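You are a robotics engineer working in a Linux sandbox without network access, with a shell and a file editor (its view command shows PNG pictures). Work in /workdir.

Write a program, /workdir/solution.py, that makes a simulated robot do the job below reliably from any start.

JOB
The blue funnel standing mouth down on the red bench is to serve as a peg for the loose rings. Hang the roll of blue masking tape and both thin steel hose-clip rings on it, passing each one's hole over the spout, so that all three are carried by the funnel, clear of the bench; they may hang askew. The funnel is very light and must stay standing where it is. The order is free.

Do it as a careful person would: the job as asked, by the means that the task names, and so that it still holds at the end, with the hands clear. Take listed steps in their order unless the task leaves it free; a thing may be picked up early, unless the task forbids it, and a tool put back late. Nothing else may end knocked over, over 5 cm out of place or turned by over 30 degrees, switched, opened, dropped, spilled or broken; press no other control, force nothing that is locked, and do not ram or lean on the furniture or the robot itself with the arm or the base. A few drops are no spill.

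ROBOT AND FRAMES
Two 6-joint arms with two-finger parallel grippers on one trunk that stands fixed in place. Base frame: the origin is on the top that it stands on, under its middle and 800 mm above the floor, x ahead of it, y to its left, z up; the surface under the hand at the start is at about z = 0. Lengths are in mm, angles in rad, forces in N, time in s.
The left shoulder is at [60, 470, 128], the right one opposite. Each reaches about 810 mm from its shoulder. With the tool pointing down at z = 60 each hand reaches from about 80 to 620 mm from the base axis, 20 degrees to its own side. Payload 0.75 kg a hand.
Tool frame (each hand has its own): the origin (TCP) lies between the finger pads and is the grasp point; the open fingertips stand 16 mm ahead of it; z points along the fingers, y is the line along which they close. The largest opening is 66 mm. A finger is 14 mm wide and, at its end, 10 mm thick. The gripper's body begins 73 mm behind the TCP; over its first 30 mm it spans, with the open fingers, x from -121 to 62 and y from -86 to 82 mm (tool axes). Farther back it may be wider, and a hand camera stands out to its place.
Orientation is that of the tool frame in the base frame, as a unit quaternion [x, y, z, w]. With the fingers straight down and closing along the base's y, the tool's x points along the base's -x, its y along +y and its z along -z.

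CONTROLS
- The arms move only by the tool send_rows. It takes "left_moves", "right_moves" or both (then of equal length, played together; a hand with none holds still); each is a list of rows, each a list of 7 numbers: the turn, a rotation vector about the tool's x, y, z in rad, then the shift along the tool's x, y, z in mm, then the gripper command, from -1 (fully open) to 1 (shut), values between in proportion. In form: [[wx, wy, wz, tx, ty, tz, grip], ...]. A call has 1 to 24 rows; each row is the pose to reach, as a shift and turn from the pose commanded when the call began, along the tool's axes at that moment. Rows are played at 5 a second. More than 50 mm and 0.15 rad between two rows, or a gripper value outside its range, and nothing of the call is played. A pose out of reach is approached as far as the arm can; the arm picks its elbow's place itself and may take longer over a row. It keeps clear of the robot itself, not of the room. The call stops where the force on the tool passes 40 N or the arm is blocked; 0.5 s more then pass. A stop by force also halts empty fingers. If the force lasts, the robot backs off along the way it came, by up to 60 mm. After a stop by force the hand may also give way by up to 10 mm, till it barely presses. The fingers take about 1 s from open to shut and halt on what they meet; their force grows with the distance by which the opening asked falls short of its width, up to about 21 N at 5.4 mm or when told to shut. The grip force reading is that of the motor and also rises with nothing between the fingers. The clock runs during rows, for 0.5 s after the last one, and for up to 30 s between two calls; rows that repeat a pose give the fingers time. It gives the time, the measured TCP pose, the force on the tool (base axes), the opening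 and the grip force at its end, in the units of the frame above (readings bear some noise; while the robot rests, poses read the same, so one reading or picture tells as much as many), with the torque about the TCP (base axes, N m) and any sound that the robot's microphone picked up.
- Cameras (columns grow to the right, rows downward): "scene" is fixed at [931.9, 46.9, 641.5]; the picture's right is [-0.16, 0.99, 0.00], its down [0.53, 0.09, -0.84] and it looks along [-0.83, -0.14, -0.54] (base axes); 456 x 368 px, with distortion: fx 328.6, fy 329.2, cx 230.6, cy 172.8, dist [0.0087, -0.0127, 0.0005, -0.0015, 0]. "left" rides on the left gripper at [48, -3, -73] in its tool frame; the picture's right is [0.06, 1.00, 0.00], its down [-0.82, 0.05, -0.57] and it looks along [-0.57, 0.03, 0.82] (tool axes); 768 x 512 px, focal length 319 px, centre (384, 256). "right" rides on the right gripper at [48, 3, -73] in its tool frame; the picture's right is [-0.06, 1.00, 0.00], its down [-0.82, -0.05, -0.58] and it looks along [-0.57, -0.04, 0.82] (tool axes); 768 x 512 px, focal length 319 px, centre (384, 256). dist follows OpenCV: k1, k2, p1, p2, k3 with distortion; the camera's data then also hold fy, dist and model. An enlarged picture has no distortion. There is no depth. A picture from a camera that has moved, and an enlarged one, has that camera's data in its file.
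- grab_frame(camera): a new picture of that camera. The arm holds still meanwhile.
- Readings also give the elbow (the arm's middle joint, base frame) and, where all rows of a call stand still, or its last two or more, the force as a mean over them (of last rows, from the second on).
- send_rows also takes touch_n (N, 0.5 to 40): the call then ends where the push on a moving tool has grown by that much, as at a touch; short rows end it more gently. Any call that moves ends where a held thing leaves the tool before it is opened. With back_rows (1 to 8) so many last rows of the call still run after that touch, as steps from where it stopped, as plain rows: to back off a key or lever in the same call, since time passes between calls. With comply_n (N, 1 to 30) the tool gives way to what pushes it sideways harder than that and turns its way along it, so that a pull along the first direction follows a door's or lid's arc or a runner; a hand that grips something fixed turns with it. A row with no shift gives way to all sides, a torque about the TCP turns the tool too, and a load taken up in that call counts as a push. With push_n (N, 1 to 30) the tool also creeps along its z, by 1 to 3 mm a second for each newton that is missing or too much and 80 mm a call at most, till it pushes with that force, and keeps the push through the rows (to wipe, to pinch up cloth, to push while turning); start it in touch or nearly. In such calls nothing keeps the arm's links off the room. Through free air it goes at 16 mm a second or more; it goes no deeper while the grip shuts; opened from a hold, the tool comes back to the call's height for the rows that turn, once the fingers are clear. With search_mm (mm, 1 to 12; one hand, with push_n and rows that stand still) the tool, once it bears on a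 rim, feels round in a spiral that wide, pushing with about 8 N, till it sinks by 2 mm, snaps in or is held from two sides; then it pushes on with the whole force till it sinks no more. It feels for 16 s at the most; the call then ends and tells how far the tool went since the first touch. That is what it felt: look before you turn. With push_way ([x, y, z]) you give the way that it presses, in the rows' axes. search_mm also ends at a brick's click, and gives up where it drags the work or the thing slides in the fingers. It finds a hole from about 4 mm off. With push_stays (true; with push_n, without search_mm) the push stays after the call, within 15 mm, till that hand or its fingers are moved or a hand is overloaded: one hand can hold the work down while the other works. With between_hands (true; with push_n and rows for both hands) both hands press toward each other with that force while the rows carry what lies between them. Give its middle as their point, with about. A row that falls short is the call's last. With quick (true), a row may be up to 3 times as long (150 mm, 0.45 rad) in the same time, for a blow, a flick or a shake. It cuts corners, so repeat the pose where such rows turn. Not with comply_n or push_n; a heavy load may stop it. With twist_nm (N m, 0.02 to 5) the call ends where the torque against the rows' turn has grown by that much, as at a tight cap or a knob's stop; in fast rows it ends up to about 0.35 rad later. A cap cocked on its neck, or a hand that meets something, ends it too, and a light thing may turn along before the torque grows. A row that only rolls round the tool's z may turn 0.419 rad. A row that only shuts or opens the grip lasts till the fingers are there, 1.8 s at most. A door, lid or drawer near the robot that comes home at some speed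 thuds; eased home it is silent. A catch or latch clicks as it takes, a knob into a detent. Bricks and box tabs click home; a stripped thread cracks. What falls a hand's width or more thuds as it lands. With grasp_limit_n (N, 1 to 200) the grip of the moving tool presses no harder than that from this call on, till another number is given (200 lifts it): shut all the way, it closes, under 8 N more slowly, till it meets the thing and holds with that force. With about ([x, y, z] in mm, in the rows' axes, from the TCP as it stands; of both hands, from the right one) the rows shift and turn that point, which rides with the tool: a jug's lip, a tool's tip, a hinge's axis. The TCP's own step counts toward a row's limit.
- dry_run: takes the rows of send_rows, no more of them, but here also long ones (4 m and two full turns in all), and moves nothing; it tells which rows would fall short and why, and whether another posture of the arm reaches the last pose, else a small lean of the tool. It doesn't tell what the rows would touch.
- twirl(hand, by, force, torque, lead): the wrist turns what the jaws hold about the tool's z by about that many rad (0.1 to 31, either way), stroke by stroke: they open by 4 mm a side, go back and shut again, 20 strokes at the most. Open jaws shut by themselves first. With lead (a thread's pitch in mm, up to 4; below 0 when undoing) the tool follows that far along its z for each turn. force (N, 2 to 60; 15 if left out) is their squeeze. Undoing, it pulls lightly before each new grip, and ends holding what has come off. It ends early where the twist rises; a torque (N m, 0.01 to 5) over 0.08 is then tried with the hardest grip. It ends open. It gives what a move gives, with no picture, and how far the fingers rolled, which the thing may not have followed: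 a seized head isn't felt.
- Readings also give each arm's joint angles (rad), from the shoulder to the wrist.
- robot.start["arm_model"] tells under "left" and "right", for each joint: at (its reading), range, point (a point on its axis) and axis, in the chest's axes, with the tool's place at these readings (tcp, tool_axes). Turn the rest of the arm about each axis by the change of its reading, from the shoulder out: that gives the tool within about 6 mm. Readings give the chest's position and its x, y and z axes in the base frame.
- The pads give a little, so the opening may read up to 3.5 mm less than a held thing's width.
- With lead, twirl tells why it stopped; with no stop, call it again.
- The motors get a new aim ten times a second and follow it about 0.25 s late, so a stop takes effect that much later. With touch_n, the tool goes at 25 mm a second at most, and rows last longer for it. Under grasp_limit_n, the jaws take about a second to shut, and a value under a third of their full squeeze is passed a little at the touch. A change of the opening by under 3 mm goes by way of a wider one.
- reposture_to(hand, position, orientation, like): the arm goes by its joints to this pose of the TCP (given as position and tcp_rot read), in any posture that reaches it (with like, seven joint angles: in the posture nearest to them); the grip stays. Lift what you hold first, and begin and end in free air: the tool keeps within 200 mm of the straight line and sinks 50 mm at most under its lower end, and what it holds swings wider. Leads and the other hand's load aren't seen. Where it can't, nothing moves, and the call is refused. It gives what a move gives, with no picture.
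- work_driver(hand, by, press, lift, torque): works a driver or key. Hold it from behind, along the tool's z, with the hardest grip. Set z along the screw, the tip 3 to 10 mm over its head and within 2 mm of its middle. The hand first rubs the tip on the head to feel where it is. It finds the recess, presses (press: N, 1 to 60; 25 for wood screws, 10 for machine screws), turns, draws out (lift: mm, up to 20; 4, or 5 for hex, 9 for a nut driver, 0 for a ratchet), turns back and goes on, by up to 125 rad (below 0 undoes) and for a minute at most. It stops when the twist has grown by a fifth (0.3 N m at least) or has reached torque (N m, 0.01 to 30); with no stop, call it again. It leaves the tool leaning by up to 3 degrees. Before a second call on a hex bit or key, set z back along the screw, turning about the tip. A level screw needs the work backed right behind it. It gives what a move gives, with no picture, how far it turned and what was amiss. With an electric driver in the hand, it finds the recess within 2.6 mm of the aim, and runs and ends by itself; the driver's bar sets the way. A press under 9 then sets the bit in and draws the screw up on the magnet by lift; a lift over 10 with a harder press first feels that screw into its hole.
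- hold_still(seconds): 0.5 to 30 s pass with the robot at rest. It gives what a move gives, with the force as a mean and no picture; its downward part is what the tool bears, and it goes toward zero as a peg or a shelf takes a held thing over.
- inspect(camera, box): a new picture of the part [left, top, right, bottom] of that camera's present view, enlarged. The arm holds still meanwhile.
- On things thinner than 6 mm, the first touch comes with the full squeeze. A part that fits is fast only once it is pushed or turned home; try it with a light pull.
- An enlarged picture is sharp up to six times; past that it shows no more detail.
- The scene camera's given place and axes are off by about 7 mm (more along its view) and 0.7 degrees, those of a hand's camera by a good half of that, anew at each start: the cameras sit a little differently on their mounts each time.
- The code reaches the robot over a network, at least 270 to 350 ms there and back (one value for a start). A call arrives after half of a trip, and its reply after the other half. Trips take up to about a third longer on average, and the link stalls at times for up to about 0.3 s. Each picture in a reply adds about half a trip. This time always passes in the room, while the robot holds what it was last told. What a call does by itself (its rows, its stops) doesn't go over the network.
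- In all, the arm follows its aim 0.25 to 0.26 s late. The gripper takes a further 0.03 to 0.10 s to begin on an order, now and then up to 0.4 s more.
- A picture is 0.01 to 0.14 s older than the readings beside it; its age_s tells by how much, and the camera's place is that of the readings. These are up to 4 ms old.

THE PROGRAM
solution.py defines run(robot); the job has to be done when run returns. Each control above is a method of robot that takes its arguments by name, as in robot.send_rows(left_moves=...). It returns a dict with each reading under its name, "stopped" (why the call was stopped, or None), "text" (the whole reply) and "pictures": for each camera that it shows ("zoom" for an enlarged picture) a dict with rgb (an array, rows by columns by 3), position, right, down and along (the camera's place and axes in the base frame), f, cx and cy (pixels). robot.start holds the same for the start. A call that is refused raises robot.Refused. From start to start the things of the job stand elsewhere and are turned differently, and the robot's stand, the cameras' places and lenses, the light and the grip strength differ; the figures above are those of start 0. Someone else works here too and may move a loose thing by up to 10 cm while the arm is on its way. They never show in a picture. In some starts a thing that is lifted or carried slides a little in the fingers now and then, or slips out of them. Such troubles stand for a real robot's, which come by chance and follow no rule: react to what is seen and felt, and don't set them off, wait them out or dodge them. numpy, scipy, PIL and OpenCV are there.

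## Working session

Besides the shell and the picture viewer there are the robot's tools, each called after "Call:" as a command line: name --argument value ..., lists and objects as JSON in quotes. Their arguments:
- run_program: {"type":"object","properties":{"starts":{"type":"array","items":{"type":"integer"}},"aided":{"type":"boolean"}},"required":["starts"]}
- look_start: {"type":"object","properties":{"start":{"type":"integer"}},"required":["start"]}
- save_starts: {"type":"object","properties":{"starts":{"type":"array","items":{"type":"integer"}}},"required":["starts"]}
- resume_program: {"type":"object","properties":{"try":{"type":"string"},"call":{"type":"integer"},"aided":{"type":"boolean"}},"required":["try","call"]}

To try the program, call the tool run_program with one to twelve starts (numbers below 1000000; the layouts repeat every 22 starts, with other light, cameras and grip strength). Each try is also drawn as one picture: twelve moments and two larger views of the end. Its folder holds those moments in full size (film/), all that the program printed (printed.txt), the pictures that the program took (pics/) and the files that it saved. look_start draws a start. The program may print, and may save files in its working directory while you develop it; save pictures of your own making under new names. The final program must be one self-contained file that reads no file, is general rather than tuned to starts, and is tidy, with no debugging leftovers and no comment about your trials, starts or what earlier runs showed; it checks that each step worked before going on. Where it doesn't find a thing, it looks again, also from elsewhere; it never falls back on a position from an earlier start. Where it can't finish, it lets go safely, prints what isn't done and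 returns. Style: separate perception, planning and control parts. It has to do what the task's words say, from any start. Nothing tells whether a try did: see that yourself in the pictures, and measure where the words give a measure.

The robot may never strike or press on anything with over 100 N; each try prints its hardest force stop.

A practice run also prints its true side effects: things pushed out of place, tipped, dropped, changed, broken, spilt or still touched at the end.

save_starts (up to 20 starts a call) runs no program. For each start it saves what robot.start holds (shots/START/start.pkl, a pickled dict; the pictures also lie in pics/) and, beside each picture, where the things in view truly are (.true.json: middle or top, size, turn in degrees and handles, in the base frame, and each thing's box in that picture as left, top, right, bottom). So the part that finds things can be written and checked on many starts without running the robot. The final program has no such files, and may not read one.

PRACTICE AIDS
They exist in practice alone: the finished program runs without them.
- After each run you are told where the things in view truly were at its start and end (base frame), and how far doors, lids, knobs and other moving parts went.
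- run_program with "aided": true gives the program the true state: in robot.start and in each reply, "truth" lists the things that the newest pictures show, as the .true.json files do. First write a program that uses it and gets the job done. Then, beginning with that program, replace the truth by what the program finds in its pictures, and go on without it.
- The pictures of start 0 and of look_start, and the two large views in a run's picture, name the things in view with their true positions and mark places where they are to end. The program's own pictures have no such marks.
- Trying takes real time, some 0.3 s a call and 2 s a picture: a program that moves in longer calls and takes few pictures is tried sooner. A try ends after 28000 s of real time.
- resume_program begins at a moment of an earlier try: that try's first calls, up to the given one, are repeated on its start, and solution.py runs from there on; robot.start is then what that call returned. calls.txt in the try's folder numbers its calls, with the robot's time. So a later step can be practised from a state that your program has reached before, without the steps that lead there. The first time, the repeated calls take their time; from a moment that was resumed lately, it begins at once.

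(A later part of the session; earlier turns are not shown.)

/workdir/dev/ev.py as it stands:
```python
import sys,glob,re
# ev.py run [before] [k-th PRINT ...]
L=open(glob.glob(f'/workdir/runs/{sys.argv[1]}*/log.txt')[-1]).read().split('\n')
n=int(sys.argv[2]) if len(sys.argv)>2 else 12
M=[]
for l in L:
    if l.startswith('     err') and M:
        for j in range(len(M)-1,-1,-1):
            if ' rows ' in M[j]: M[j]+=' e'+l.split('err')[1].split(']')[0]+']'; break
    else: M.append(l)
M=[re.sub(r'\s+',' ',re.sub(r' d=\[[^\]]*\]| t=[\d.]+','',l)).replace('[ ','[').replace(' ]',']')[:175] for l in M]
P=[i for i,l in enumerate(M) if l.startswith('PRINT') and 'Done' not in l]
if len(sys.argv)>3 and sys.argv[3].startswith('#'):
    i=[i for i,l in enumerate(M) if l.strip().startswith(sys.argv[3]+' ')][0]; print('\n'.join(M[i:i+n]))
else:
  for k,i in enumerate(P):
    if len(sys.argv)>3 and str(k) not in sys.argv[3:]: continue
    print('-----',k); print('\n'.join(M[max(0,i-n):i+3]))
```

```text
truly, at the start (base frame, mm): masking tape middle [256.0, 240.0, 13.0], turned 7.0 degrees; funnel middle [172.0, 72.0, 63.0], turned 160.0 degrees; hose clip middle [101.0, -132.0, 6.0], turned -142.0 degrees; hose clip middle [75.0, 206.0, 6.0], turned -115.0 degrees; C-clamp screw middle [278.0, -477.0, 13.0], turned to 0.0 degrees (shut 0.0, open 16920.0); tin of brake grease middle [515.0, -430.0, 15.0], turned -80.0 degrees; pink shop rag middle [404.0, -605.0, 14.0]; caliper guide pin middle [435.0, -329.0, 7.0], turned -99.0 degrees; C-clamp foot middle [274.0, -371.0, 13.0], slid to 0.0 (shut 0.0, open 118.0); measuring jug middle [605.0, -525.0, 73.0], turned -20.0 degrees; blue C-clamp middle [307.0, -318.0, 13.0], turned -88.0 degrees; black worn brake pad middle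 [195.0, -480.0, 5.0], turned -97.0 degrees; brake fluid bottle middle [650.0, -385.0, 112.0], turned -82.0 degrees; spray button middle [441.0, 523.0, 214.0], slid to -0.0 (shut 0.0, open 3.0); old dirty brake caliper right sleeve middle [285.0, 379.0, 35.0], slid to 0.0 (shut 0.0, open 58.0); old dirty brake caliper bleed screw middle [333.0, 402.0, 39.0], turned to 0.0 degrees (shut 0.0, open 90.0)
truly, at the end (base frame, mm): masking tape middle [182.0, 69.0, 46.0], turned 8.0 degrees; funnel middle [169.0, 71.0, 63.0], turned 160.0 degrees; hose clip middle [186.0, 77.0, 74.0], turned 140.0 degrees; hose clip middle [176.0, 77.0, 65.0], turned -150.0 degrees; old dirty brake caliper bleed screw middle [333.0, 402.0, 39.0], turned to 0.0 degrees (shut 0.0, open 90.0); old dirty brake caliper piston middle [263.0, 429.0, 37.0], slid to 8.4 (shut 0.0, open 16.0); old dirty brake caliper middle [264.0, 429.0, 36.0], turned -94.0 degrees; clean new outer brake pad middle [442.0, 407.0, 41.0], turned -110.0 degrees; C-clamp foot middle [274.0, -371.0, 13.0], slid to 0.0 (shut 0.0, open 118.0); blue C-clamp middle [307.0, -318.0, 13.0], turned -88.0 degrees; clean new inner brake pad middle [486.0, 391.0, 41.0], turned -110.0 degrees; C-clamp screw middle [278.0, -477.0, 13.0], turned to 0.0 degrees (shut 0.0, open 16920.0); caliper guide pin middle [435.0, -329.0, 7.0], turned -99.0 degrees; grey-brown brake caliper middle [504.0, 384.0, 36.0], turned -110.0 degrees; rusty worn brake pad middle [200.0, -305.0, 5.0], turned -82.0 degrees; black worn brake pad middle [195.0, -480.0, 5.0], turned -97.0 degrees
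truly, parts that move: C-clamp screw turns from 0 (shut) to 16920 (open) degrees: 0 at the start, 0 to 0 on the way, 0 at the end; C-clamp foot slides from 0 (shut) to 118 (open) mm: 0 at the start, 0 to 0 on the way, 0 at the end; spray button slides from 0 (shut) to 3 (open) mm: -0 at the start, -0 to -0 on the way, -0 at the end; old dirty brake caliper right sleeve slides from 0 (shut) to 58 (open) mm: 0 at the start, 0 to 0 on the way, 0 at the end; old dirty brake caliper bleed screw turns from 0 (shut) to 90 (open) degrees: 0 at the start, 0 to 0 on the way, 0 at the end; old dirty brake caliper piston slides from 0 (shut) to 16 (open) mm: 8.4 at the start, 8.4 to 8.4 on the way, 8.4 at the end; old dirty brake caliper left sleeve slides from 0 (shut) to 58 (open) mm: 0 at the start, 0 to 0 on the way, 0 at the end; vernier slider slides from 0 (shut) to 150 (open) mm: 30 at the start, 30 to 30 on the way, 30 at the end
Done: roll of tape, 1 of 1 seen hanging on the funnel.
Done: hose clip, 2 of 2 seen hanging on the funnel.

start 82: the program ran to its end; ended at 1278 s after 403 calls; force stops 0; side effects: none; picture: runs/044_start82/film.png
truly, at the start (base frame, mm): masking tape middle [232.0, 235.0, 13.0], turned -65.0 degrees; funnel middle [210.0, 51.0, 63.0], turned 95.0 degrees; hose clip middle [93.0, 20.0, 6.0], turned -135.0 degrees; hose clip middle [112.0, 271.0, 6.0], turned 89.0 degrees; C-clamp screw middle [278.0, -477.0, 13.0], turned to 0.0 degrees (shut 0.0, open 16920.0); tin of brake grease middle [515.0, -430.0, 15.0], turned -80.0 degrees; pink shop rag middle [404.0, -605.0, 14.0]; caliper guide pin middle [435.0, -329.0, 7.0], turned -99.0 degrees; C-clamp foot middle [274.0, -371.0, 13.0], slid to 0.0 (shut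 0.0, open 118.0); measuring jug middle [605.0, -525.0, 73.0], turned -20.0 degrees; blue C-clamp middle [307.0, -318.0, 13.0], turned -88.0 degrees; brake fluid bottle middle [650.0, -385.0, 112.0], turned -82.0 degrees; spray button middle [441.0, 523.0, 214.0], slid to -0.0 (shut 0.0, open 3.0); old dirty brake caliper right sleeve middle [285.0, 379.0, 35.0], slid to 0.0 (shut 0.0, open 58.0); old dirty brake caliper bleed screw middle [333.0, 402.0, 39.0], turned to 0.0 degrees (shut 0.0, open 90.0); rusty worn brake pad middle [200.0, -305.0, 5.0], turned -82.0 degrees
truly, at the end (base frame, mm): masking tape middle [214.0, 43.0, 47.0], turned -69.0 degrees; funnel middle [209.0, 50.0, 63.0], turned 96.0 degrees; hose clip middle [28.0, -30.0, 6.0], turned -78.0 degrees; hose clip middle [213.0, 50.0, 65.0], turned 175.0 degrees; spray button middle [441.0, 523.0, 214.0], slid to -0.0 (shut 0.0, open 3.0); brake cleaner can middle [441.0, 523.0, 103.0], turned -160.0 degrees; old dirty brake caliper piston middle [263.0, 429.0, 37.0], slid to 8.4 (shut 0.0, open 16.0); old dirty brake caliper middle [264.0, 429.0, 36.0], turned -94.0 degrees; clean new outer brake pad middle [442.0, 407.0, 41.0], turned -110.0 degrees; C-clamp foot middle [274.0, -371.0, 13.0], slid to 0.0 (shut 0.0, open 118.0); blue C-clamp middle [307.0, -318.0, 13.0], turned -88.0 degrees; clean new inner brake pad middle [486.0, 391.0, 41.0], turned -110.0 degrees; C-clamp screw middle [278.0, -477.0, 13.0], turned to 0.0 degrees (shut 0.0, open 16920.0); red charger clamp middle [643.0, 352.0, 235.0], turned 25.0 degrees; caliper guide pin middle [435.0, -329.0, 7.0], turned -99.0 degrees; grey-brown brake caliper middle [504.0, 384.0, 36.0], turned -110.0 degrees
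truly, parts that move: C-clamp screw turns from 0 (shut) to 16920 (open) degrees: 0 at the start, 0 to 0 on the way, 0 at the end; C-clamp foot slides from 0 (shut) to 118 (open) mm: 0 at the start, 0 to 0 on the way, 0 at the end; spray button slides from 0 (shut) to 3 (open) mm: -0 at the start, -0 to -0 on the way, -0 at the end; old dirty brake caliper right sleeve slides from 0 (shut) to 58 (open) mm: 0 at the start, 0 to 0 on the way, 0 at the end; old dirty brake caliper bleed screw turns from 0 (shut) to 90 (open) degrees: 0 at the start, 0 to 0 on the way, 0 at the end; old dirty brake caliper piston slides from 0 (shut) to 16 (open) mm: 8.4 at the start, 8.4 to 8.4 on the way, 8.4 at the end; old dirty brake caliper left sleeve slides from 0 (shut) to 58 (open) mm: 0 at the start, 0 to 0 on the way, 0 at the end; vernier slider slides from 0 (shut) to 150 (open) mm: 30 at the start, 30 to 30 on the way, 30 at the end
Trying again: the hose clip is not where it was.
Trying again: the hose clip is not in the fingers.
Trying again: there is no way to take the hose clip.
Trying again: there is no way to take the hose clip.
Trying again: there is no way to take the hose clip.
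Trying again: there is no way to take the hose clip.
Trying again: there is no way to take the hose clip.
Trying again: the hose clip is not where it was.
Trying again: there is no way to take the hose clip.
Trying again: there is no way to take the hose clip.
Trying again: there is no way to take the hose clip.
Trying again: there is no way to take the hose clip.
Trying again: there is no way to take the hose clip.
Trying again: there is no way to take the hose clip.
Trying again: there is no way to take the hose clip.
Trying again: there is no way to take the hose clip.
Trying again: there is no way to take the hose clip.
Trying again: there is no way to take the hose clip.
Trying again: there is no way to take the hose clip.
Trying again: there is no way to take the hose clip.
Done: roll of tape, 1 of 1 seen hanging on the funnel.
Not done: hose clip, 1 of 2 seen hanging on the funnel.

start 83: the program ran to its end; ended at 359 s after 138 calls; force stops 0; side effects: none; picture: runs/044_start83/film.png
truly, at the start (base frame, mm): masking tape middle [244.0, 437.0, 13.0], turned -92.0 degrees; funnel middle [195.0, 276.0, 63.0], turned 6.0 degrees; hose clip middle [31.0, 137.0, 6.0], turned 39.0 degrees; hose clip middle [73.0, 342.0, 6.0], turned 133.0 degrees; pink shop rag middle [404.0, -405.0, 14.0]; wire brush middle [305.0, -515.0, 20.0], turned -86.0 degrees; parts scale tare button middle [489.0, -555.0, 19.0], slid to -0.0 (shut 0.0, open 2.0); grease brush middle [410.0, -610.0, 5.0], turned -82.0 degrees; parts scale middle [575.0, -500.0, 9.0], turned -90.0 degrees; vernier gauge middle [207.0, -501.0, 3.0], turned -87.0 degrees; vernier slider middle [213.0, -455.0, 4.0], slid to 30.0 (shut 0.0, open 150.0); measuring jug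 middle [605.0, -325.0, 73.0], turned -20.0 degrees; C-clamp screw middle [278.0, -277.0, 13.0], turned to 0.0 degrees (shut 0.0, open 16920.0); tin of brake grease middle [515.0, -230.0, 15.0], turned -80.0 degrees; black worn brake pad middle [195.0, -280.0, 5.0], turned -97.0 degrees; C-clamp foot middle [274.0, -171.0, 13.0], slid to 0.0 (shut 0.0, open 118.0)
truly, at the end (base frame, mm): masking tape middle [188.0, 275.0, 45.0], turned -177.0 degrees; funnel middle [201.0, 277.0, 63.0], turned 5.0 degrees; hose clip middle [198.0, 270.0, 65.0], turned 52.0 degrees; hose clip middle [189.0, 285.0, 75.0], turned -156.0 degrees; pink shop rag middle [404.0, -405.0, 14.0]; wire brush middle [305.0, -515.0, 20.0], turned -86.0 degrees; parts scale tare button middle [489.0, -555.0, 19.0], slid to -0.0 (shut 0.0, open 2.0); grease brush middle [410.0, -610.0, 5.0], turned -82.0 degrees; parts scale middle [575.0, -500.0, 9.0], turned -90.0 degrees; vernier gauge middle [207.0, -501.0, 3.0], turned -87.0 degrees; vernier slider middle [213.0, -455.0, 4.0], slid to 30.0 (shut 0.0, open 150.0); measuring jug middle [605.0, -325.0, 73.0], turned -20.0 degrees; C-clamp screw middle [278.0, -277.0, 13.0], turned to 0.0 degrees (shut 0.0, open 16920.0); tin of brake grease middle [515.0, -230.0, 15.0], turned -80.0 degrees; black charger clamp middle [497.0, 446.0, 12.0], turned 56.0 degrees; black worn brake pad middle [195.0, -280.0, 5.0], turned -97.0 degrees
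truly, parts that move: parts scale tare button slides from 0 (shut) to 2 (open) mm: -0 at the start, -0 to -0 on the way, -0 at the end; vernier slider slides from 0 (shut) to 150 (open) mm: 30 at the start, 30 to 30 on the way, 30 at the end; C-clamp screw turns from 0 (shut) to 16920 (open) degrees: 0 at the start, 0 to 0 on the way, 0 at the end; C-clamp foot slides from 0 (shut) to 118 (open) mm: 0 at the start, 0 to 0 on the way, 0 at the end; old dirty brake caliper right sleeve slides from 0 (shut) to 58 (open) mm: 0 at the start, 0 to 0 on the way, 0 at the end; old dirty brake caliper bleed screw turns from 0 (shut) to 90 (open) degrees: 0 at the start, 0 to 0 on the way, 0 at the end; old dirty brake caliper piston slides from 0 (shut) to 16 (open) mm: 8.4 at the start, 8.4 to 8.4 on the way, 8.4 at the end; old rusty brake caliper bleed screw turns from 0 (shut) to 90 (open) degrees: 0 at the start, 0 to 0 on the way, 0 at the end
Done: roll of tape, 1 of 1 seen hanging on the funnel.
Done: hose clip, 2 of 2 seen hanging on the funnel.

start 84: the program ran to its end; ended at 410 s after 153 calls; force stops 0; side effects: none; picture: runs/044_start84/film.png
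truly, at the start (base frame, mm): masking tape middle [246.0, 251.0, 13.0], turned -120.0 degrees; funnel middle [200.0, 90.0, 63.0], turned -90.0 degrees; hose clip middle [103.0, 68.0, 6.0], turned 84.0 degrees; hose clip middle [81.0, 145.0, 6.0], turned 154.0 degrees; C-clamp screw middle [278.0, -477.0, 13.0], turned to 0.0 degrees (shut 0.0, open 16920.0); tin of brake grease middle [515.0, -430.0, 15.0], turned -80.0 degrees; pink shop rag middle [404.0, -605.0, 14.0]; caliper guide pin middle [435.0, -329.0, 7.0], turned -99.0 degrees; C-clamp foot middle [274.0, -371.0, 13.0], slid to 0.0 (shut 0.0, open 118.0); measuring jug middle [605.0, -525.0, 73.0], turned -20.0 degrees; blue C-clamp middle [307.0, -318.0, 13.0], turned -88.0 degrees; lid middle [650.0, -385.0, 216.0], turned -82.0 degrees; black worn brake pad middle [195.0, -480.0, 5.0], turned -97.0 degrees; brake fluid bottle middle [650.0, -385.0, 112.0], turned -82.0 degrees; rusty worn brake pad middle [200.0, -305.0, 5.0], turned -82.0 degrees; steel parts dish middle [530.0, -240.0, 21.0], turned -90.0 degrees
truly, at the end (base frame, mm): masking tape middle [201.0, 100.0, 45.0], turned -120.0 degrees; funnel middle [200.0, 89.0, 63.0], turned -90.0 degrees; hose clip middle [193.0, 108.0, 76.0], turned -172.0 degrees; hose clip middle [206.0, 105.0, 65.0], turned 136.0 degrees; C-clamp screw middle [278.0, -477.0, 13.0], turned to 0.0 degrees (shut 0.0, open 16920.0); tin of brake grease middle [515.0, -430.0, 15.0], turned -80.0 degrees; pink shop rag middle [404.0, -605.0, 14.0]; caliper guide pin middle [435.0, -329.0, 7.0], turned -99.0 degrees; C-clamp foot middle [274.0, -371.0, 13.0], slid to 0.0 (shut 0.0, open 118.0); measuring jug middle [605.0, -525.0, 73.0], turned -20.0 degrees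; blue C-clamp middle [307.0, -318.0, 13.0], turned -88.0 degrees; old dirty brake caliper bleed screw middle [333.0, 402.0, 39.0], turned to 0.0 degrees (shut 0.0, open 90.0); lid middle [650.0, -385.0, 216.0], turned -82.0 degrees; old dirty brake caliper right sleeve middle [285.0, 379.0, 35.0], slid to 0.0 (shut 0.0, open 58.0); old dirty brake caliper left sleeve middle [292.0, 476.0, 35.0], slid to 0.0 (shut 0.0, open 58.0); black worn brake pad middle [195.0, -480.0, 5.0], turned -97.0 degrees
truly, parts that move: C-clamp screw turns from 0 (shut) to 16920 (open) degrees: 0 at the start, 0 to 0 on the way, 0 at the end; C-clamp foot slides from 0 (shut) to 118 (open) mm: 0 at the start, 0 to 0 on the way, 0 at the end; old dirty brake caliper piston slides from 0 (shut) to 16 (open) mm: 8.4 at the start, 8.4 to 8.4 on the way, 8.4 at the end; old dirty brake caliper right sleeve slides from 0 (shut) to 58 (open) mm: 0 at the start, 0 to 0 on the way, 0 at the end; old dirty brake caliper bleed screw turns from 0 (shut) to 90 (open) degrees: 0 at the start, 0 to 0 on the way, 0 at the end; old dirty brake caliper left sleeve slides from 0 (shut) to 58 (open) mm: 0 at the start, 0 to 0 on the way, 0 at the end; old rusty brake caliper left sleeve slides from 0 (shut) to 58 (open) mm: 0 at the start, 0 to 0 on the way, 0 at the end; old rusty brake caliper piston slides from 0 (shut) to 16 (open) mm: 8.4 at the start, 8.4 to 8.4 on the way, 8.4 at the end
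Done: roll of tape, 1 of 1 seen hanging on the funnel.
Done: hose clip, 2 of 2 seen hanging on the funnel.

start 85: the program ran to its end; ended at 369 s after 139 calls; force stops 0; side effects: none; picture: runs/044_start85/film.png
truly, at the start (base frame, mm): masking tape middle [254.0, 253.0, 13.0], turned 153.0 degrees; funnel middle [177.0, 81.0, 63.0], turned -169.0 degrees; hose clip middle [107.0, -120.0, 6.0], turned -21.0 degrees; hose clip middle [44.0, 185.0, 6.0], turned 68.0 degrees; C-clamp screw middle [278.0, -477.0, 13.0], turned to 0.0 degrees (shut 0.0, open 16920.0); tin of brake grease middle [515.0, -430.0, 15.0], turned -80.0 degrees; pink shop rag middle [404.0, -605.0, 14.0]; caliper guide pin middle [435.0, -329.0, 7.0], turned -99.0 degrees; measuring jug middle [605.0, -525.0, 73.0], turned -20.0 degrees; C-clamp foot middle [274.0, -371.0, 13.0], slid to 0.0 (shut 0.0, open 118.0); blue C-clamp middle [307.0, -318.0, 13.0], turned -88.0 degrees; lid middle [650.0, -385.0, 216.0], turned -82.0 degrees; black worn brake pad middle [195.0, -480.0, 5.0], turned -97.0 degrees; brake fluid bottle middle [650.0, -385.0, 112.0], turned -82.0 degrees; old dirty brake caliper right sleeve middle [285.0, 379.0, 35.0], slid to 0.0 (shut 0.0, open 58.0); old dirty brake caliper bleed screw middle [333.0, 402.0, 39.0], turned to 0.0 degrees (shut 0.0, open 90.0)
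truly, at the end (base frame, mm): masking tape middle [188.0, 82.0, 46.0], turned 109.0 degrees; funnel middle [181.0, 79.0, 63.0], turned -170.0 degrees; hose clip middle [187.0, 89.0, 66.0], turned -143.0 degrees; hose clip middle [196.0, 74.0, 75.0], turned 29.0 degrees; old dirty brake caliper middle [264.0, 429.0, 36.0], turned -94.0 degrees; clean new outer brake pad middle [442.0, 407.0, 41.0], turned -110.0 degrees; C-clamp foot middle [274.0, -371.0, 13.0], slid to 0.0 (shut 0.0, open 118.0); clean new inner brake pad middle [486.0, 391.0, 41.0], turned -110.0 degrees; blue C-clamp middle [307.0, -318.0, 13.0], turned -88.0 degrees; C-clamp screw middle [278.0, -477.0, 13.0], turned to 0.0 degrees (shut 0.0, open 16920.0); grey-brown brake caliper middle [504.0, 384.0, 36.0], turned -110.0 degrees; grey-brown brake caliper right sleeve middle [511.0, 329.0, 35.0], slid to 0.0 (shut 0.0, open 58.0); caliper guide pin middle [435.0, -329.0, 7.0], turned -99.0 degrees; rusty worn brake pad middle [200.0, -305.0, 5.0], turned -82.0 degrees; black worn brake pad middle [195.0, -480.0, 5.0], turned -97.0 degrees; lid middle [650.0, -385.0, 216.0], turned -82.0 degrees
truly, parts that move: C-clamp screw turns from 0 (shut) to 16920 (open) degrees: 0 at the start, 0 to 0 on the way, 0 at the end; C-clamp foot slides from 0 (shut) to 118 (open) mm: 0 at the start, 0 to 0 on the way, 0 at the end; old dirty brake caliper right sleeve slides from 0 (shut) to 58 (open) mm: 0 at the start, 0 to 0 on the way, 0 at the end; old dirty brake caliper bleed screw turns from 0 (shut) to 90 (open) degrees: 0 at the start, 0 to 0 on the way, 0 at the end; old dirty brake caliper piston slides from 0 (shut) to 16 (open) mm: 8.4 at the start, 8.4 to 8.4 on the way, 8.4 at the end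; old dirty brake caliper left sleeve slides from 0 (shut) to 58 (open) mm: 0 at the start, 0 to 0 on the way, 0 at the end; vernier slider slides from 0 (shut) to 150 (open) mm: 30 at the start, 30 to 30 on the way, 30 at the end; old rusty brake caliper piston slides from 0 (shut) to 16 (open) mm: 8.4 at the start, 8.4 to 8.4 on the way, 8.4 at the end
Done: roll of tape, 1 of 1 seen hanging on the funnel.
Done: hose clip, 2 of 2 seen hanging on the funnel.

start 86: the program ran to its end; ended at 372 s after 140 calls; force stops 0; side effects: none; picture: runs/044_start86/film.png
truly, at the start (base frame, mm): masking tape middle [221.0, 268.0, 13.0], turned -15.0 degrees; funnel middle [207.0, 93.0, 63.0], turned 84.0 degrees; hose clip middle [122.0, -93.0, 6.0], turned 95.0 degrees; hose clip middle [56.0, 226.0, 6.0], turned 29.0 degrees; C-clamp screw middle [278.0, -477.0, 13.0], turned to 0.0 degrees (shut 0.0, open 16920.0); tin of brake grease middle [515.0, -430.0, 15.0], turned -80.0 degrees; pink shop rag middle [404.0, -605.0, 14.0]; caliper guide pin middle [435.0, -329.0, 7.0], turned -99.0 degrees; spray button middle [441.0, 523.0, 214.0], slid to -0.0 (shut 0.0, open 3.0); C-clamp foot middle [274.0, -371.0, 13.0], slid to 0.0 (shut 0.0, open 118.0); measuring jug middle [605.0, -525.0, 73.0], turned -20.0 degrees; blue C-clamp middle [307.0, -318.0, 13.0], turned -88.0 degrees; lid middle [650.0, -385.0, 216.0], turned -82.0 degrees; black worn brake pad middle [195.0, -480.0, 5.0], turned -97.0 degrees; old dirty brake caliper right sleeve middle [285.0, 379.0, 35.0], slid to 0.0 (shut 0.0, open 58.0); old dirty brake caliper bleed screw middle [333.0, 402.0, 39.0], turned to 0.0 degrees (shut 0.0, open 90.0)
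truly, at the end (base frame, mm): masking tape middle [207.0, 85.0, 45.0], turned 23.0 degrees; funnel middle [207.0, 93.0, 63.0], turned 84.0 degrees; hose clip middle [208.0, 74.0, 65.0], turned 8.0 degrees; hose clip middle [207.0, 79.0, 76.0], turned 9.0 degrees; brake cleaner can middle [441.0, 523.0, 103.0], turned -160.0 degrees; old dirty brake caliper middle [264.0, 429.0, 36.0], turned -94.0 degrees; clean new outer brake pad middle [442.0, 407.0, 41.0], turned -110.0 degrees; C-clamp foot middle [274.0, -371.0, 13.0], slid to 0.0 (shut 0.0, open 118.0); blue C-clamp middle [307.0, -318.0, 13.0], turned -88.0 degrees; clean new inner brake pad middle [486.0, 391.0, 41.0], turned -110.0 degrees; C-clamp screw middle [278.0, -477.0, 13.0], turned to 0.0 degrees (shut 0.0, open 16920.0); grey-brown brake caliper middle [504.0, 384.0, 36.0], turned -110.0 degrees; caliper guide pin middle [435.0, -329.0, 7.0], turned -99.0 degrees; grey-brown brake caliper right sleeve middle [511.0, 329.0, 35.0], slid to 0.0 (shut 0.0, open 58.0); rusty worn brake pad middle [200.0, -305.0, 5.0], turned -82.0 degrees; lid middle [650.0, -385.0, 216.0], turned -82.0 degrees
truly, parts that move: C-clamp screw turns from 0 (shut) to 16920 (open) degrees: 0 at the start, 0 to 0 on the way, 0 at the end; spray button slides from 0 (shut) to 3 (open) mm: -0 at the start, -0 to -0 on the way, -0 at the end; C-clamp foot slides from 0 (shut) to 118 (open) mm: 0 at the start, 0 to 0 on the way, 0 at the end; old dirty brake caliper right sleeve slides from 0 (shut) to 58 (open) mm: 0 at the start, 0 to 0 on the way, 0 at the end; old dirty brake caliper bleed screw turns from 0 (shut) to 90 (open) degrees: 0 at the start, 0 to 0 on the way, 0 at the end; old dirty brake caliper piston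 slides from 0 (shut) to 16 (open) mm: 8.4 at the start, 8.4 to 8.4 on the way, 8.4 at the end; old dirty brake caliper left sleeve slides from 0 (shut) to 58 (open) mm: 0 at the start, 0 to 0 on the way, 0 at the end; vernier slider slides from 0 (shut) to 150 (open) mm: 30 at the start, 30 to 30 on the way, 30 at the end
Done: roll of tape, 1 of 1 seen hanging on the funnel.
Done: hose clip, 2 of 2 seen hanging on the funnel.

start 87: the program ran to its end; ended at 389 s after 156 calls; force stops 0; side effects: none; picture: runs/044_start87/film.png
truly, at the start (base frame, mm): masking tape middle [271.0, 427.0, 13.0], turned -164.0 degrees; funnel middle [206.0, 249.0, 63.0], turned 33.0 degrees; hose clip middle [24.0, 163.0, 6.0], turned 140.0 degrees; hose clip middle [60.0, 370.0, 6.0], turned -73.0 degrees; pink shop rag middle [404.0, -405.0, 14.0]; wire brush middle [305.0, -515.0, 20.0], turned -86.0 degrees; parts scale tare button middle [489.0, -555.0, 19.0], slid to -0.0 (shut 0.0, open 2.0); grease brush middle [410.0, -610.0, 5.0], turned -82.0 degrees; parts scale middle [575.0, -500.0, 9.0], turned -90.0 degrees; vernier gauge middle [207.0, -501.0, 3.0], turned -87.0 degrees; vernier slider middle [213.0, -455.0, 4.0], slid to 30.0 (shut 0.0, open 150.0); measuring jug middle [605.0, -325.0, 73.0], turned -20.0 degrees; C-clamp screw middle [278.0, -277.0, 13.0], turned to 0.0 degrees (shut 0.0, open 16920.0); red charger clamp middle [643.0, 552.0, 235.0], turned 25.0 degrees; red clamp lever middle [640.0, 551.0, 208.0], turned to 5.7 degrees (shut 0.0, open 24.0); black charger clamp middle [497.0, 446.0, 12.0], turned 56.0 degrees
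truly, at the end (base frame, mm): masking tape middle [200.0, 246.0, 46.0], turned 98.0 degrees; funnel middle [210.0, 249.0, 63.0], turned 34.0 degrees; hose clip middle [195.0, 251.0, 66.0], turned -141.0 degrees; hose clip middle [197.0, 247.0, 77.0], turned -119.0 degrees; pink shop rag middle [404.0, -405.0, 14.0]; wire brush middle [305.0, -515.0, 20.0], turned -86.0 degrees; parts scale tare button middle [489.0, -555.0, 19.0], slid to -0.0 (shut 0.0, open 2.0); grease brush middle [410.0, -610.0, 5.0], turned -82.0 degrees; parts scale middle [575.0, -500.0, 9.0], turned -90.0 degrees; vernier gauge middle [207.0, -501.0, 3.0], turned -87.0 degrees; vernier slider middle [213.0, -455.0, 4.0], slid to 30.0 (shut 0.0, open 150.0); measuring jug middle [605.0, -325.0, 73.0], turned -20.0 degrees; C-clamp screw middle [278.0, -277.0, 13.0], turned to 0.0 degrees (shut 0.0, open 16920.0); tin of brake grease middle [515.0, -230.0, 15.0], turned -80.0 degrees; black charger clamp middle [497.0, 446.0, 12.0], turned 56.0 degrees; black worn brake pad middle [195.0, -280.0, 5.0], turned -97.0 degrees
truly, parts that move: parts scale tare button slides from 0 (shut) to 2 (open) mm: -0 at the start, -0 to -0 on the way, -0 at the end; vernier slider slides from 0 (shut) to 150 (open) mm: 30 at the start, 30 to 30 on the way, 30 at the end; C-clamp screw turns from 0 (shut) to 16920 (open) degrees: 0 at the start, 0 to 0 on the way, 0 at the end; red clamp lever turns from 0 (shut) to 24 (open) degrees: 5.7 at the start, 5.7 to 5.7 on the way, 5.7 at the end; old dirty brake caliper right sleeve slides from 0 (shut) to 58 (open) mm: 0 at the start, 0 to 0 on the way, 0 at the end; old dirty brake caliper bleed screw turns from 0 (shut) to 90 (open) degrees: 0 at the start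, 0 to 0 on the way, 0 at the end; old dirty brake caliper piston slides from 0 (shut) to 16 (open) mm: 8.4 at the start, 8.4 to 8.4 on the way, 8.4 at the end; old rusty brake caliper bleed screw turns from 0 (shut) to 90 (open) degrees: 0 at the start, 0 to 0 on the way, 0 at the end
Done: roll of tape, 1 of 1 seen hanging on the funnel.
Done: hose clip, 2 of 2 seen hanging on the funnel.

start 88: the program ran to its end; ended at 342 s after 137 calls; force stops 0; side effects: none; picture: runs/044_start88/film.png
truly, at the start (base frame, mm): masking tape middle [270.0, 250.0, 13.0], turned -90.0 degrees; funnel middle [221.0, 102.0, 63.0], turned -78.0 degrees; hose clip middle [139.0, -53.0, 6.0], turned -114.0 degrees; hose clip middle [66.0, 296.0, 6.0], turned 86.0 degrees; spray button middle [441.0, 523.0, 214.0], slid to -0.0 (shut 0.0, open 3.0); brake cleaner can middle [441.0, 523.0, 103.0], turned -160.0 degrees; C-clamp screw middle [278.0, -477.0, 13.0], turned to 0.0 degrees (shut 0.0, open 16920.0); tin of brake grease middle [515.0, -430.0, 15.0], turned -80.0 degrees; old dirty brake caliper bleed screw middle [333.0, 402.0, 39.0], turned to 0.0 degrees (shut 0.0, open 90.0); pink shop rag middle [404.0, -605.0, 14.0]; clean new outer brake pad middle [442.0, 407.0, 41.0], turned -110.0 degrees; caliper guide pin middle [435.0, -329.0, 7.0], turned -99.0 degrees; old dirty brake caliper left sleeve middle [292.0, 476.0, 35.0], slid to 0.0 (shut 0.0, open 58.0); measuring jug middle [605.0, -525.0, 73.0], turned -20.0 degrees; C-clamp foot middle [274.0, -371.0, 13.0], slid to 0.0 (shut 0.0, open 118.0); clean new inner brake pad middle [486.0, 391.0, 41.0], turned -110.0 degrees
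truly, at the end (base frame, mm): masking tape middle [220.0, 111.0, 46.0], turned -76.0 degrees; funnel middle [218.0, 101.0, 63.0], turned -78.0 degrees; hose clip middle [209.0, 112.0, 75.0], turned -74.0 degrees; hose clip middle [227.0, 112.0, 66.0], turned 94.0 degrees; spray button middle [441.0, 523.0, 214.0], slid to -0.0 (shut 0.0, open 3.0); C-clamp screw middle [278.0, -477.0, 13.0], turned to 0.0 degrees (shut 0.0, open 16920.0); tin of brake grease middle [515.0, -430.0, 15.0], turned -80.0 degrees; pink shop rag middle [404.0, -605.0, 14.0]; caliper guide pin middle [435.0, -329.0, 7.0], turned -99.0 degrees; measuring jug middle [605.0, -525.0, 73.0], turned -20.0 degrees; C-clamp foot middle [274.0, -371.0, 13.0], slid to 0.0 (shut 0.0, open 118.0); blue C-clamp middle [307.0, -318.0, 13.0], turned -88.0 degrees; lid middle [650.0, -385.0, 216.0], turned -82.0 degrees; brake cleaner can middle [441.0, 523.0, 103.0], turned -160.0 degrees; old dirty brake caliper piston middle [263.0, 429.0, 37.0], slid to 8.4 (shut 0.0, open 16.0); black worn brake pad middle [195.0, -480.0, 5.0], turned -97.0 degrees
truly, parts that move: spray button slides from 0 (shut) to 3 (open) mm: -0 at the start, -0 to -0 on the way, -0 at the end; C-clamp screw turns from 0 (shut) to 16920 (open) degrees: 0 at the start, 0 to 0 on the way, 0 at the end; old dirty brake caliper bleed screw turns from 0 (shut) to 90 (open) degrees: 0 at the start, 0 to 0 on the way, 0 at the end; old dirty brake caliper left sleeve slides from 0 (shut) to 58 (open) mm: 0 at the start, 0 to 0 on the way, 0 at the end; C-clamp foot slides from 0 (shut) to 118 (open) mm: 0 at the start, 0 to 0 on the way, 0 at the end; old dirty brake caliper piston slides from 0 (shut) to 16 (open) mm: 8.4 at the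 start, 8.4 to 8.4 on the way, 8.4 at the end; old dirty brake caliper right sleeve slides from 0 (shut) to 58 (open) mm: 0 at the start, 0 to 0 on the way, 0 at the end; vernier slider slides from 0 (shut) to 150 (open) mm: 30 at the start, 30 to 30 on the way, 30 at the end
Trying again: the hose clip is not where it was.
Done: roll of tape, 1 of 1 seen hanging on the funnel.
Done: hose clip, 2 of 2 seen hanging on the funnel.

start 89: the program ran to its end; ended at 366 s after 147 calls; force stops 0; side effects: none; picture: runs/044_start89/film.png
truly, at the start (base frame, mm): masking tape middle [270.0, 450.0, 13.0], turned -90.0 degrees; funnel middle [196.0, 281.0, 63.0], turned -179.0 degrees; hose clip middle [2.0, 228.0, 6.0], turned -76.0 degrees; hose clip middle [169.0, 420.0, 6.0], turned 39.0 degrees; pink shop rag middle [404.0, -405.0, 14.0]; wire brush middle [305.0, -515.0, 20.0], turned -86.0 degrees; parts scale tare button middle [489.0, -555.0, 19.0], slid to -0.0 (shut 0.0, open 2.0); grease brush middle [410.0, -610.0, 5.0], turned -82.0 degrees; parts scale middle [575.0, -500.0, 9.0], turned -90.0 degrees; vernier gauge middle [207.0, -501.0, 3.0], turned -87.0 degrees; vernier slider middle [213.0, -455.0, 4.0], slid to 30.0 (shut 0.0, open 150.0); measuring jug middle [605.0, -325.0, 73.0], turned -20.0 degrees; C-clamp screw middle [278.0, -277.0, 13.0], turned to 0.0 degrees (shut 0.0, open 16920.0); old dirty brake caliper right sleeve middle [285.0, 579.0, 35.0], slid to 0.0 (shut 0.0, open 58.0); old dirty brake caliper bleed screw middle [333.0, 602.0, 39.0], turned to 0.0 degrees (shut 0.0, open 90.0); tin of brake grease middle [515.0, -230.0, 15.0], turned -80.0 degrees
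truly, at the end (base frame, mm): masking tape middle [207.0, 283.0, 47.0], turned 173.0 degrees; funnel middle [201.0, 280.0, 63.0], turned -178.0 degrees; hose clip middle [203.0, 287.0, 65.0], turned -132.0 degrees; hose clip middle [217.0, 275.0, 74.0], turned 51.0 degrees; pink shop rag middle [404.0, -405.0, 14.0]; wire brush middle [305.0, -515.0, 20.0], turned -86.0 degrees; parts scale tare button middle [489.0, -555.0, 19.0], slid to -0.0 (shut 0.0, open 2.0); grease brush middle [410.0, -610.0, 5.0], turned -82.0 degrees; parts scale middle [575.0, -500.0, 9.0], turned -90.0 degrees; vernier gauge middle [207.0, -501.0, 3.0], turned -87.0 degrees; vernier slider middle [213.0, -455.0, 4.0], slid to 30.0 (shut 0.0, open 150.0); measuring jug middle [605.0, -325.0, 73.0], turned -20.0 degrees; C-clamp screw middle [278.0, -277.0, 13.0], turned to 0.0 degrees (shut 0.0, open 16920.0); tin of brake grease middle [515.0, -230.0, 15.0], turned -80.0 degrees; black charger clamp middle [497.0, 446.0, 12.0], turned 56.0 degrees; black worn brake pad middle [195.0, -280.0, 5.0], turned -97.0 degrees
truly, parts that move: parts scale tare button slides from 0 (shut) to 2 (open) mm: -0 at the start, -0 to -0 on the way, -0 at the end; vernier slider slides from 0 (shut) to 150 (open) mm: 30 at the start, 30 to 30 on the way, 30 at the end; C-clamp screw turns from 0 (shut) to 16920 (open) degrees: 0 at the start, 0 to 0 on the way, 0 at the end; old dirty brake caliper right sleeve slides from 0 (shut) to 58 (open) mm: 0 at the start, 0 to 0 on the way, 0 at the end; old dirty brake caliper bleed screw turns from 0 (shut) to 90 (open) degrees: 0 at the start, 0 to 0 on the way, 0 at the end; old dirty brake caliper piston slides from 0 (shut) to 16 (open) mm: 8.4 at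 the start, 8.4 to 8.4 on the way, 8.4 at the end; old rusty brake caliper bleed screw turns from 0 (shut) to 90 (open) degrees: 0 at the start, 0 to 0 on the way, 0 at the end; old rusty brake caliper left sleeve slides from 0 (shut) to 58 (open) mm: 0 at the start, 0 to 0 on the way, 0 at the end
Done: roll of tape, 1 of 1 seen hanging on the funnel.
Done: hose clip, 2 of 2 seen hanging on the funnel.
```

```bash
cd /workdir; ls runs | tail -15; ls runs/044_start82; python3 dev/ev.py 044_start82 2>&1 | head -60
```

```text
041_start6
042_start6
043_start6
044_start78
044_start79
044_start80
044_start81
044_start82
044_start83
044_start84
044_start85
044_start86
044_start87
044_start88
044_start89
calls.txt
data.pkl
film
film.png
log.txt
pics
printed.txt
solution.py
----- 0
 #17 rows l n=20 p=[123.8 4.2 127.1] w=65.9 F=[-0. -1. 5.] e [-0.6 1.2 0.4]
 #18 look 8 
 #19 look 9 zoom
 fit clip s=0.90 at [102.7 19.3 0.8] tilt [1.8 -0.7] | in tool [4.7 9. 127.7] [6.8 -0.1]
> choose_grasp hose clip 
< choose_grasp yaw -0.27 pitch -0.15 off 0 room 16 cpu 1.5
 #21 rows l n=2 p=[129.1 11.1 121.5] w=65.9 F=[3. -20. -1.] e [-0.7 0. -4.7]
 #22 look 10 zoom
 fit clip s=0.90 at [102.7 19.3 0.1] tilt [2.2 1.1] | in tool [4.2 -0.7 124.2] [8.7 2.5]
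 #23 rows l n=8 p=[120.5 19.8 62.9] w=65.9 F=[1. -2. 6.] e [1. 0.1 1.3]
 truth hose clip [28. -30. 6.] t0 [112. 271. 6.] t0
 #24 look 11 zoom
PRINT Trying again: the hose clip is not where it was.
> let_go
 #25 rows l n=13 p=[135.3 16.5 147.1] w=65.9 F=[-0. 0. -8.] e [-0.7 -1.3 -4.5]
----- 1
 fit clip s=0.92 at [113.5 275.3 0.8] tilt [-2.5 -0.4] | in tool [-6.3 -0.8 62.2] [16. 1.9]
 #74 rows l n=4 p=[121.7 270.2 39.7] w=65.9 F=[-0. -1. 8.] e [0.6 -0.2 -0.4]
 #75 look 29 zoom
 fit clip s=0.91 at [112.1 274.7 0.4] tilt [-2.7 -0.4] | in tool [-0.4 -0.5 40.6] [16.8 0.5]
 #76 rows l n=4 p=[116. 272.3 19.] w=65.9 F=[2. -0. 7.] e [0.4 -0.1 0.5]
 #77 look 30 zoom
 fit clip s=0.90 at [111. 274.3 0.5] tilt [-2.7 -1.3] | in tool [-0.3 -0.2 19.3] [16.7 -1.1]
 can_close off 0.2 -0.5 -0.9
 #78 rows l n=3 p=[115. 272.9 18.2] w=39.3 F=[2. 1. 7.] 
 truth hose clip [28. -30. 6.] t0 [111. 272. 7.] t2
 #79 rows l n=7 p=[123.4 268.1 50.4] w=30.0 F=[-2. -1. -11.] e [0.2 -0.8 -1.6]
 truth hose clip [28. -30. 6.] t0 [100. 272. 6.] t0
PRINT Trying again: the hose clip is not in the fingers.
> let_go
 #80 rows l n=3 p=[124.3 267.5 51.9] w=66.2 F=[-0. 1. -9.] 
----- 2
 #78 rows l n=3 p=[115. 272.9 18.2] w=39.3 F=[2. 1. 7.] 
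 truth hose clip [28. -30. 6.] t0 [111. 272. 7.] t2
 #79 rows l n=7 p=[123.4 268.1 50.4] w=30.0 F=[-2. -1. -11.] e [0.2 -0.8 -1.6]
 truth hose clip [28. -30. 6.] t0 [100. 272. 6.] t0
PRINT Trying again: the hose clip is not in the fingers.
> let_go
 #80 rows l n=3 p=[124.3 267.5 51.9] w=66.2 F=[-0. 1. -9.] 
 #81 rows l n=13 p=[145. 256.9 137.9] w=66.2 F=[-0. -2. -9.] e [0.1 -0.4 -1.]
 #82 rows l n=6 p=[144.7 257.3 200.4] w=66.2 F=[-0. -2. -7.] e [-0.3 0.4 0.4]
< let_go cpu 0.1
> pick hose clip 
> choose_grasp hose clip 
PRINT Trying again: there is no way to take the hose clip.
> let_go
 #83 rows l n=2 p=[145.2 257.1 202.1] w=66.2 F=[1. -4. -5.] e [0.5 -0.2 1.7]
----- 3
 #162 look 67 zoom
 #163 rows r n=16 p=[215.6 -5. 229.] w=65.9 F=[-3. -10. -3.] e [0.9 -0. -1.]
 #164 look 68 
 fit spout at [204.4 44.9 115.1] | in tool [-14.3 28.1 120.9]
 fit clip s=0.54 at [215.1 77.4 -5.9] tilt [6.3 5.7] | in tool [-17.7 30. 246.5] [-21.2 -5.]
 fit clip s=0.32 at [205.2 78.9 6.8] tilt [-6.4 -4.4] | in tool [-19.2 39.6 233.7] [-8. 3.9]
< survey cpu 20.4
> survey 
< survey cpu 0.0
> pick hose clip 
 #165 rows r n=20 p=[324. -386.1 303.7] w=65.9 F=[12. 3. 6.] e [-3.7 1.2 3.7]
```

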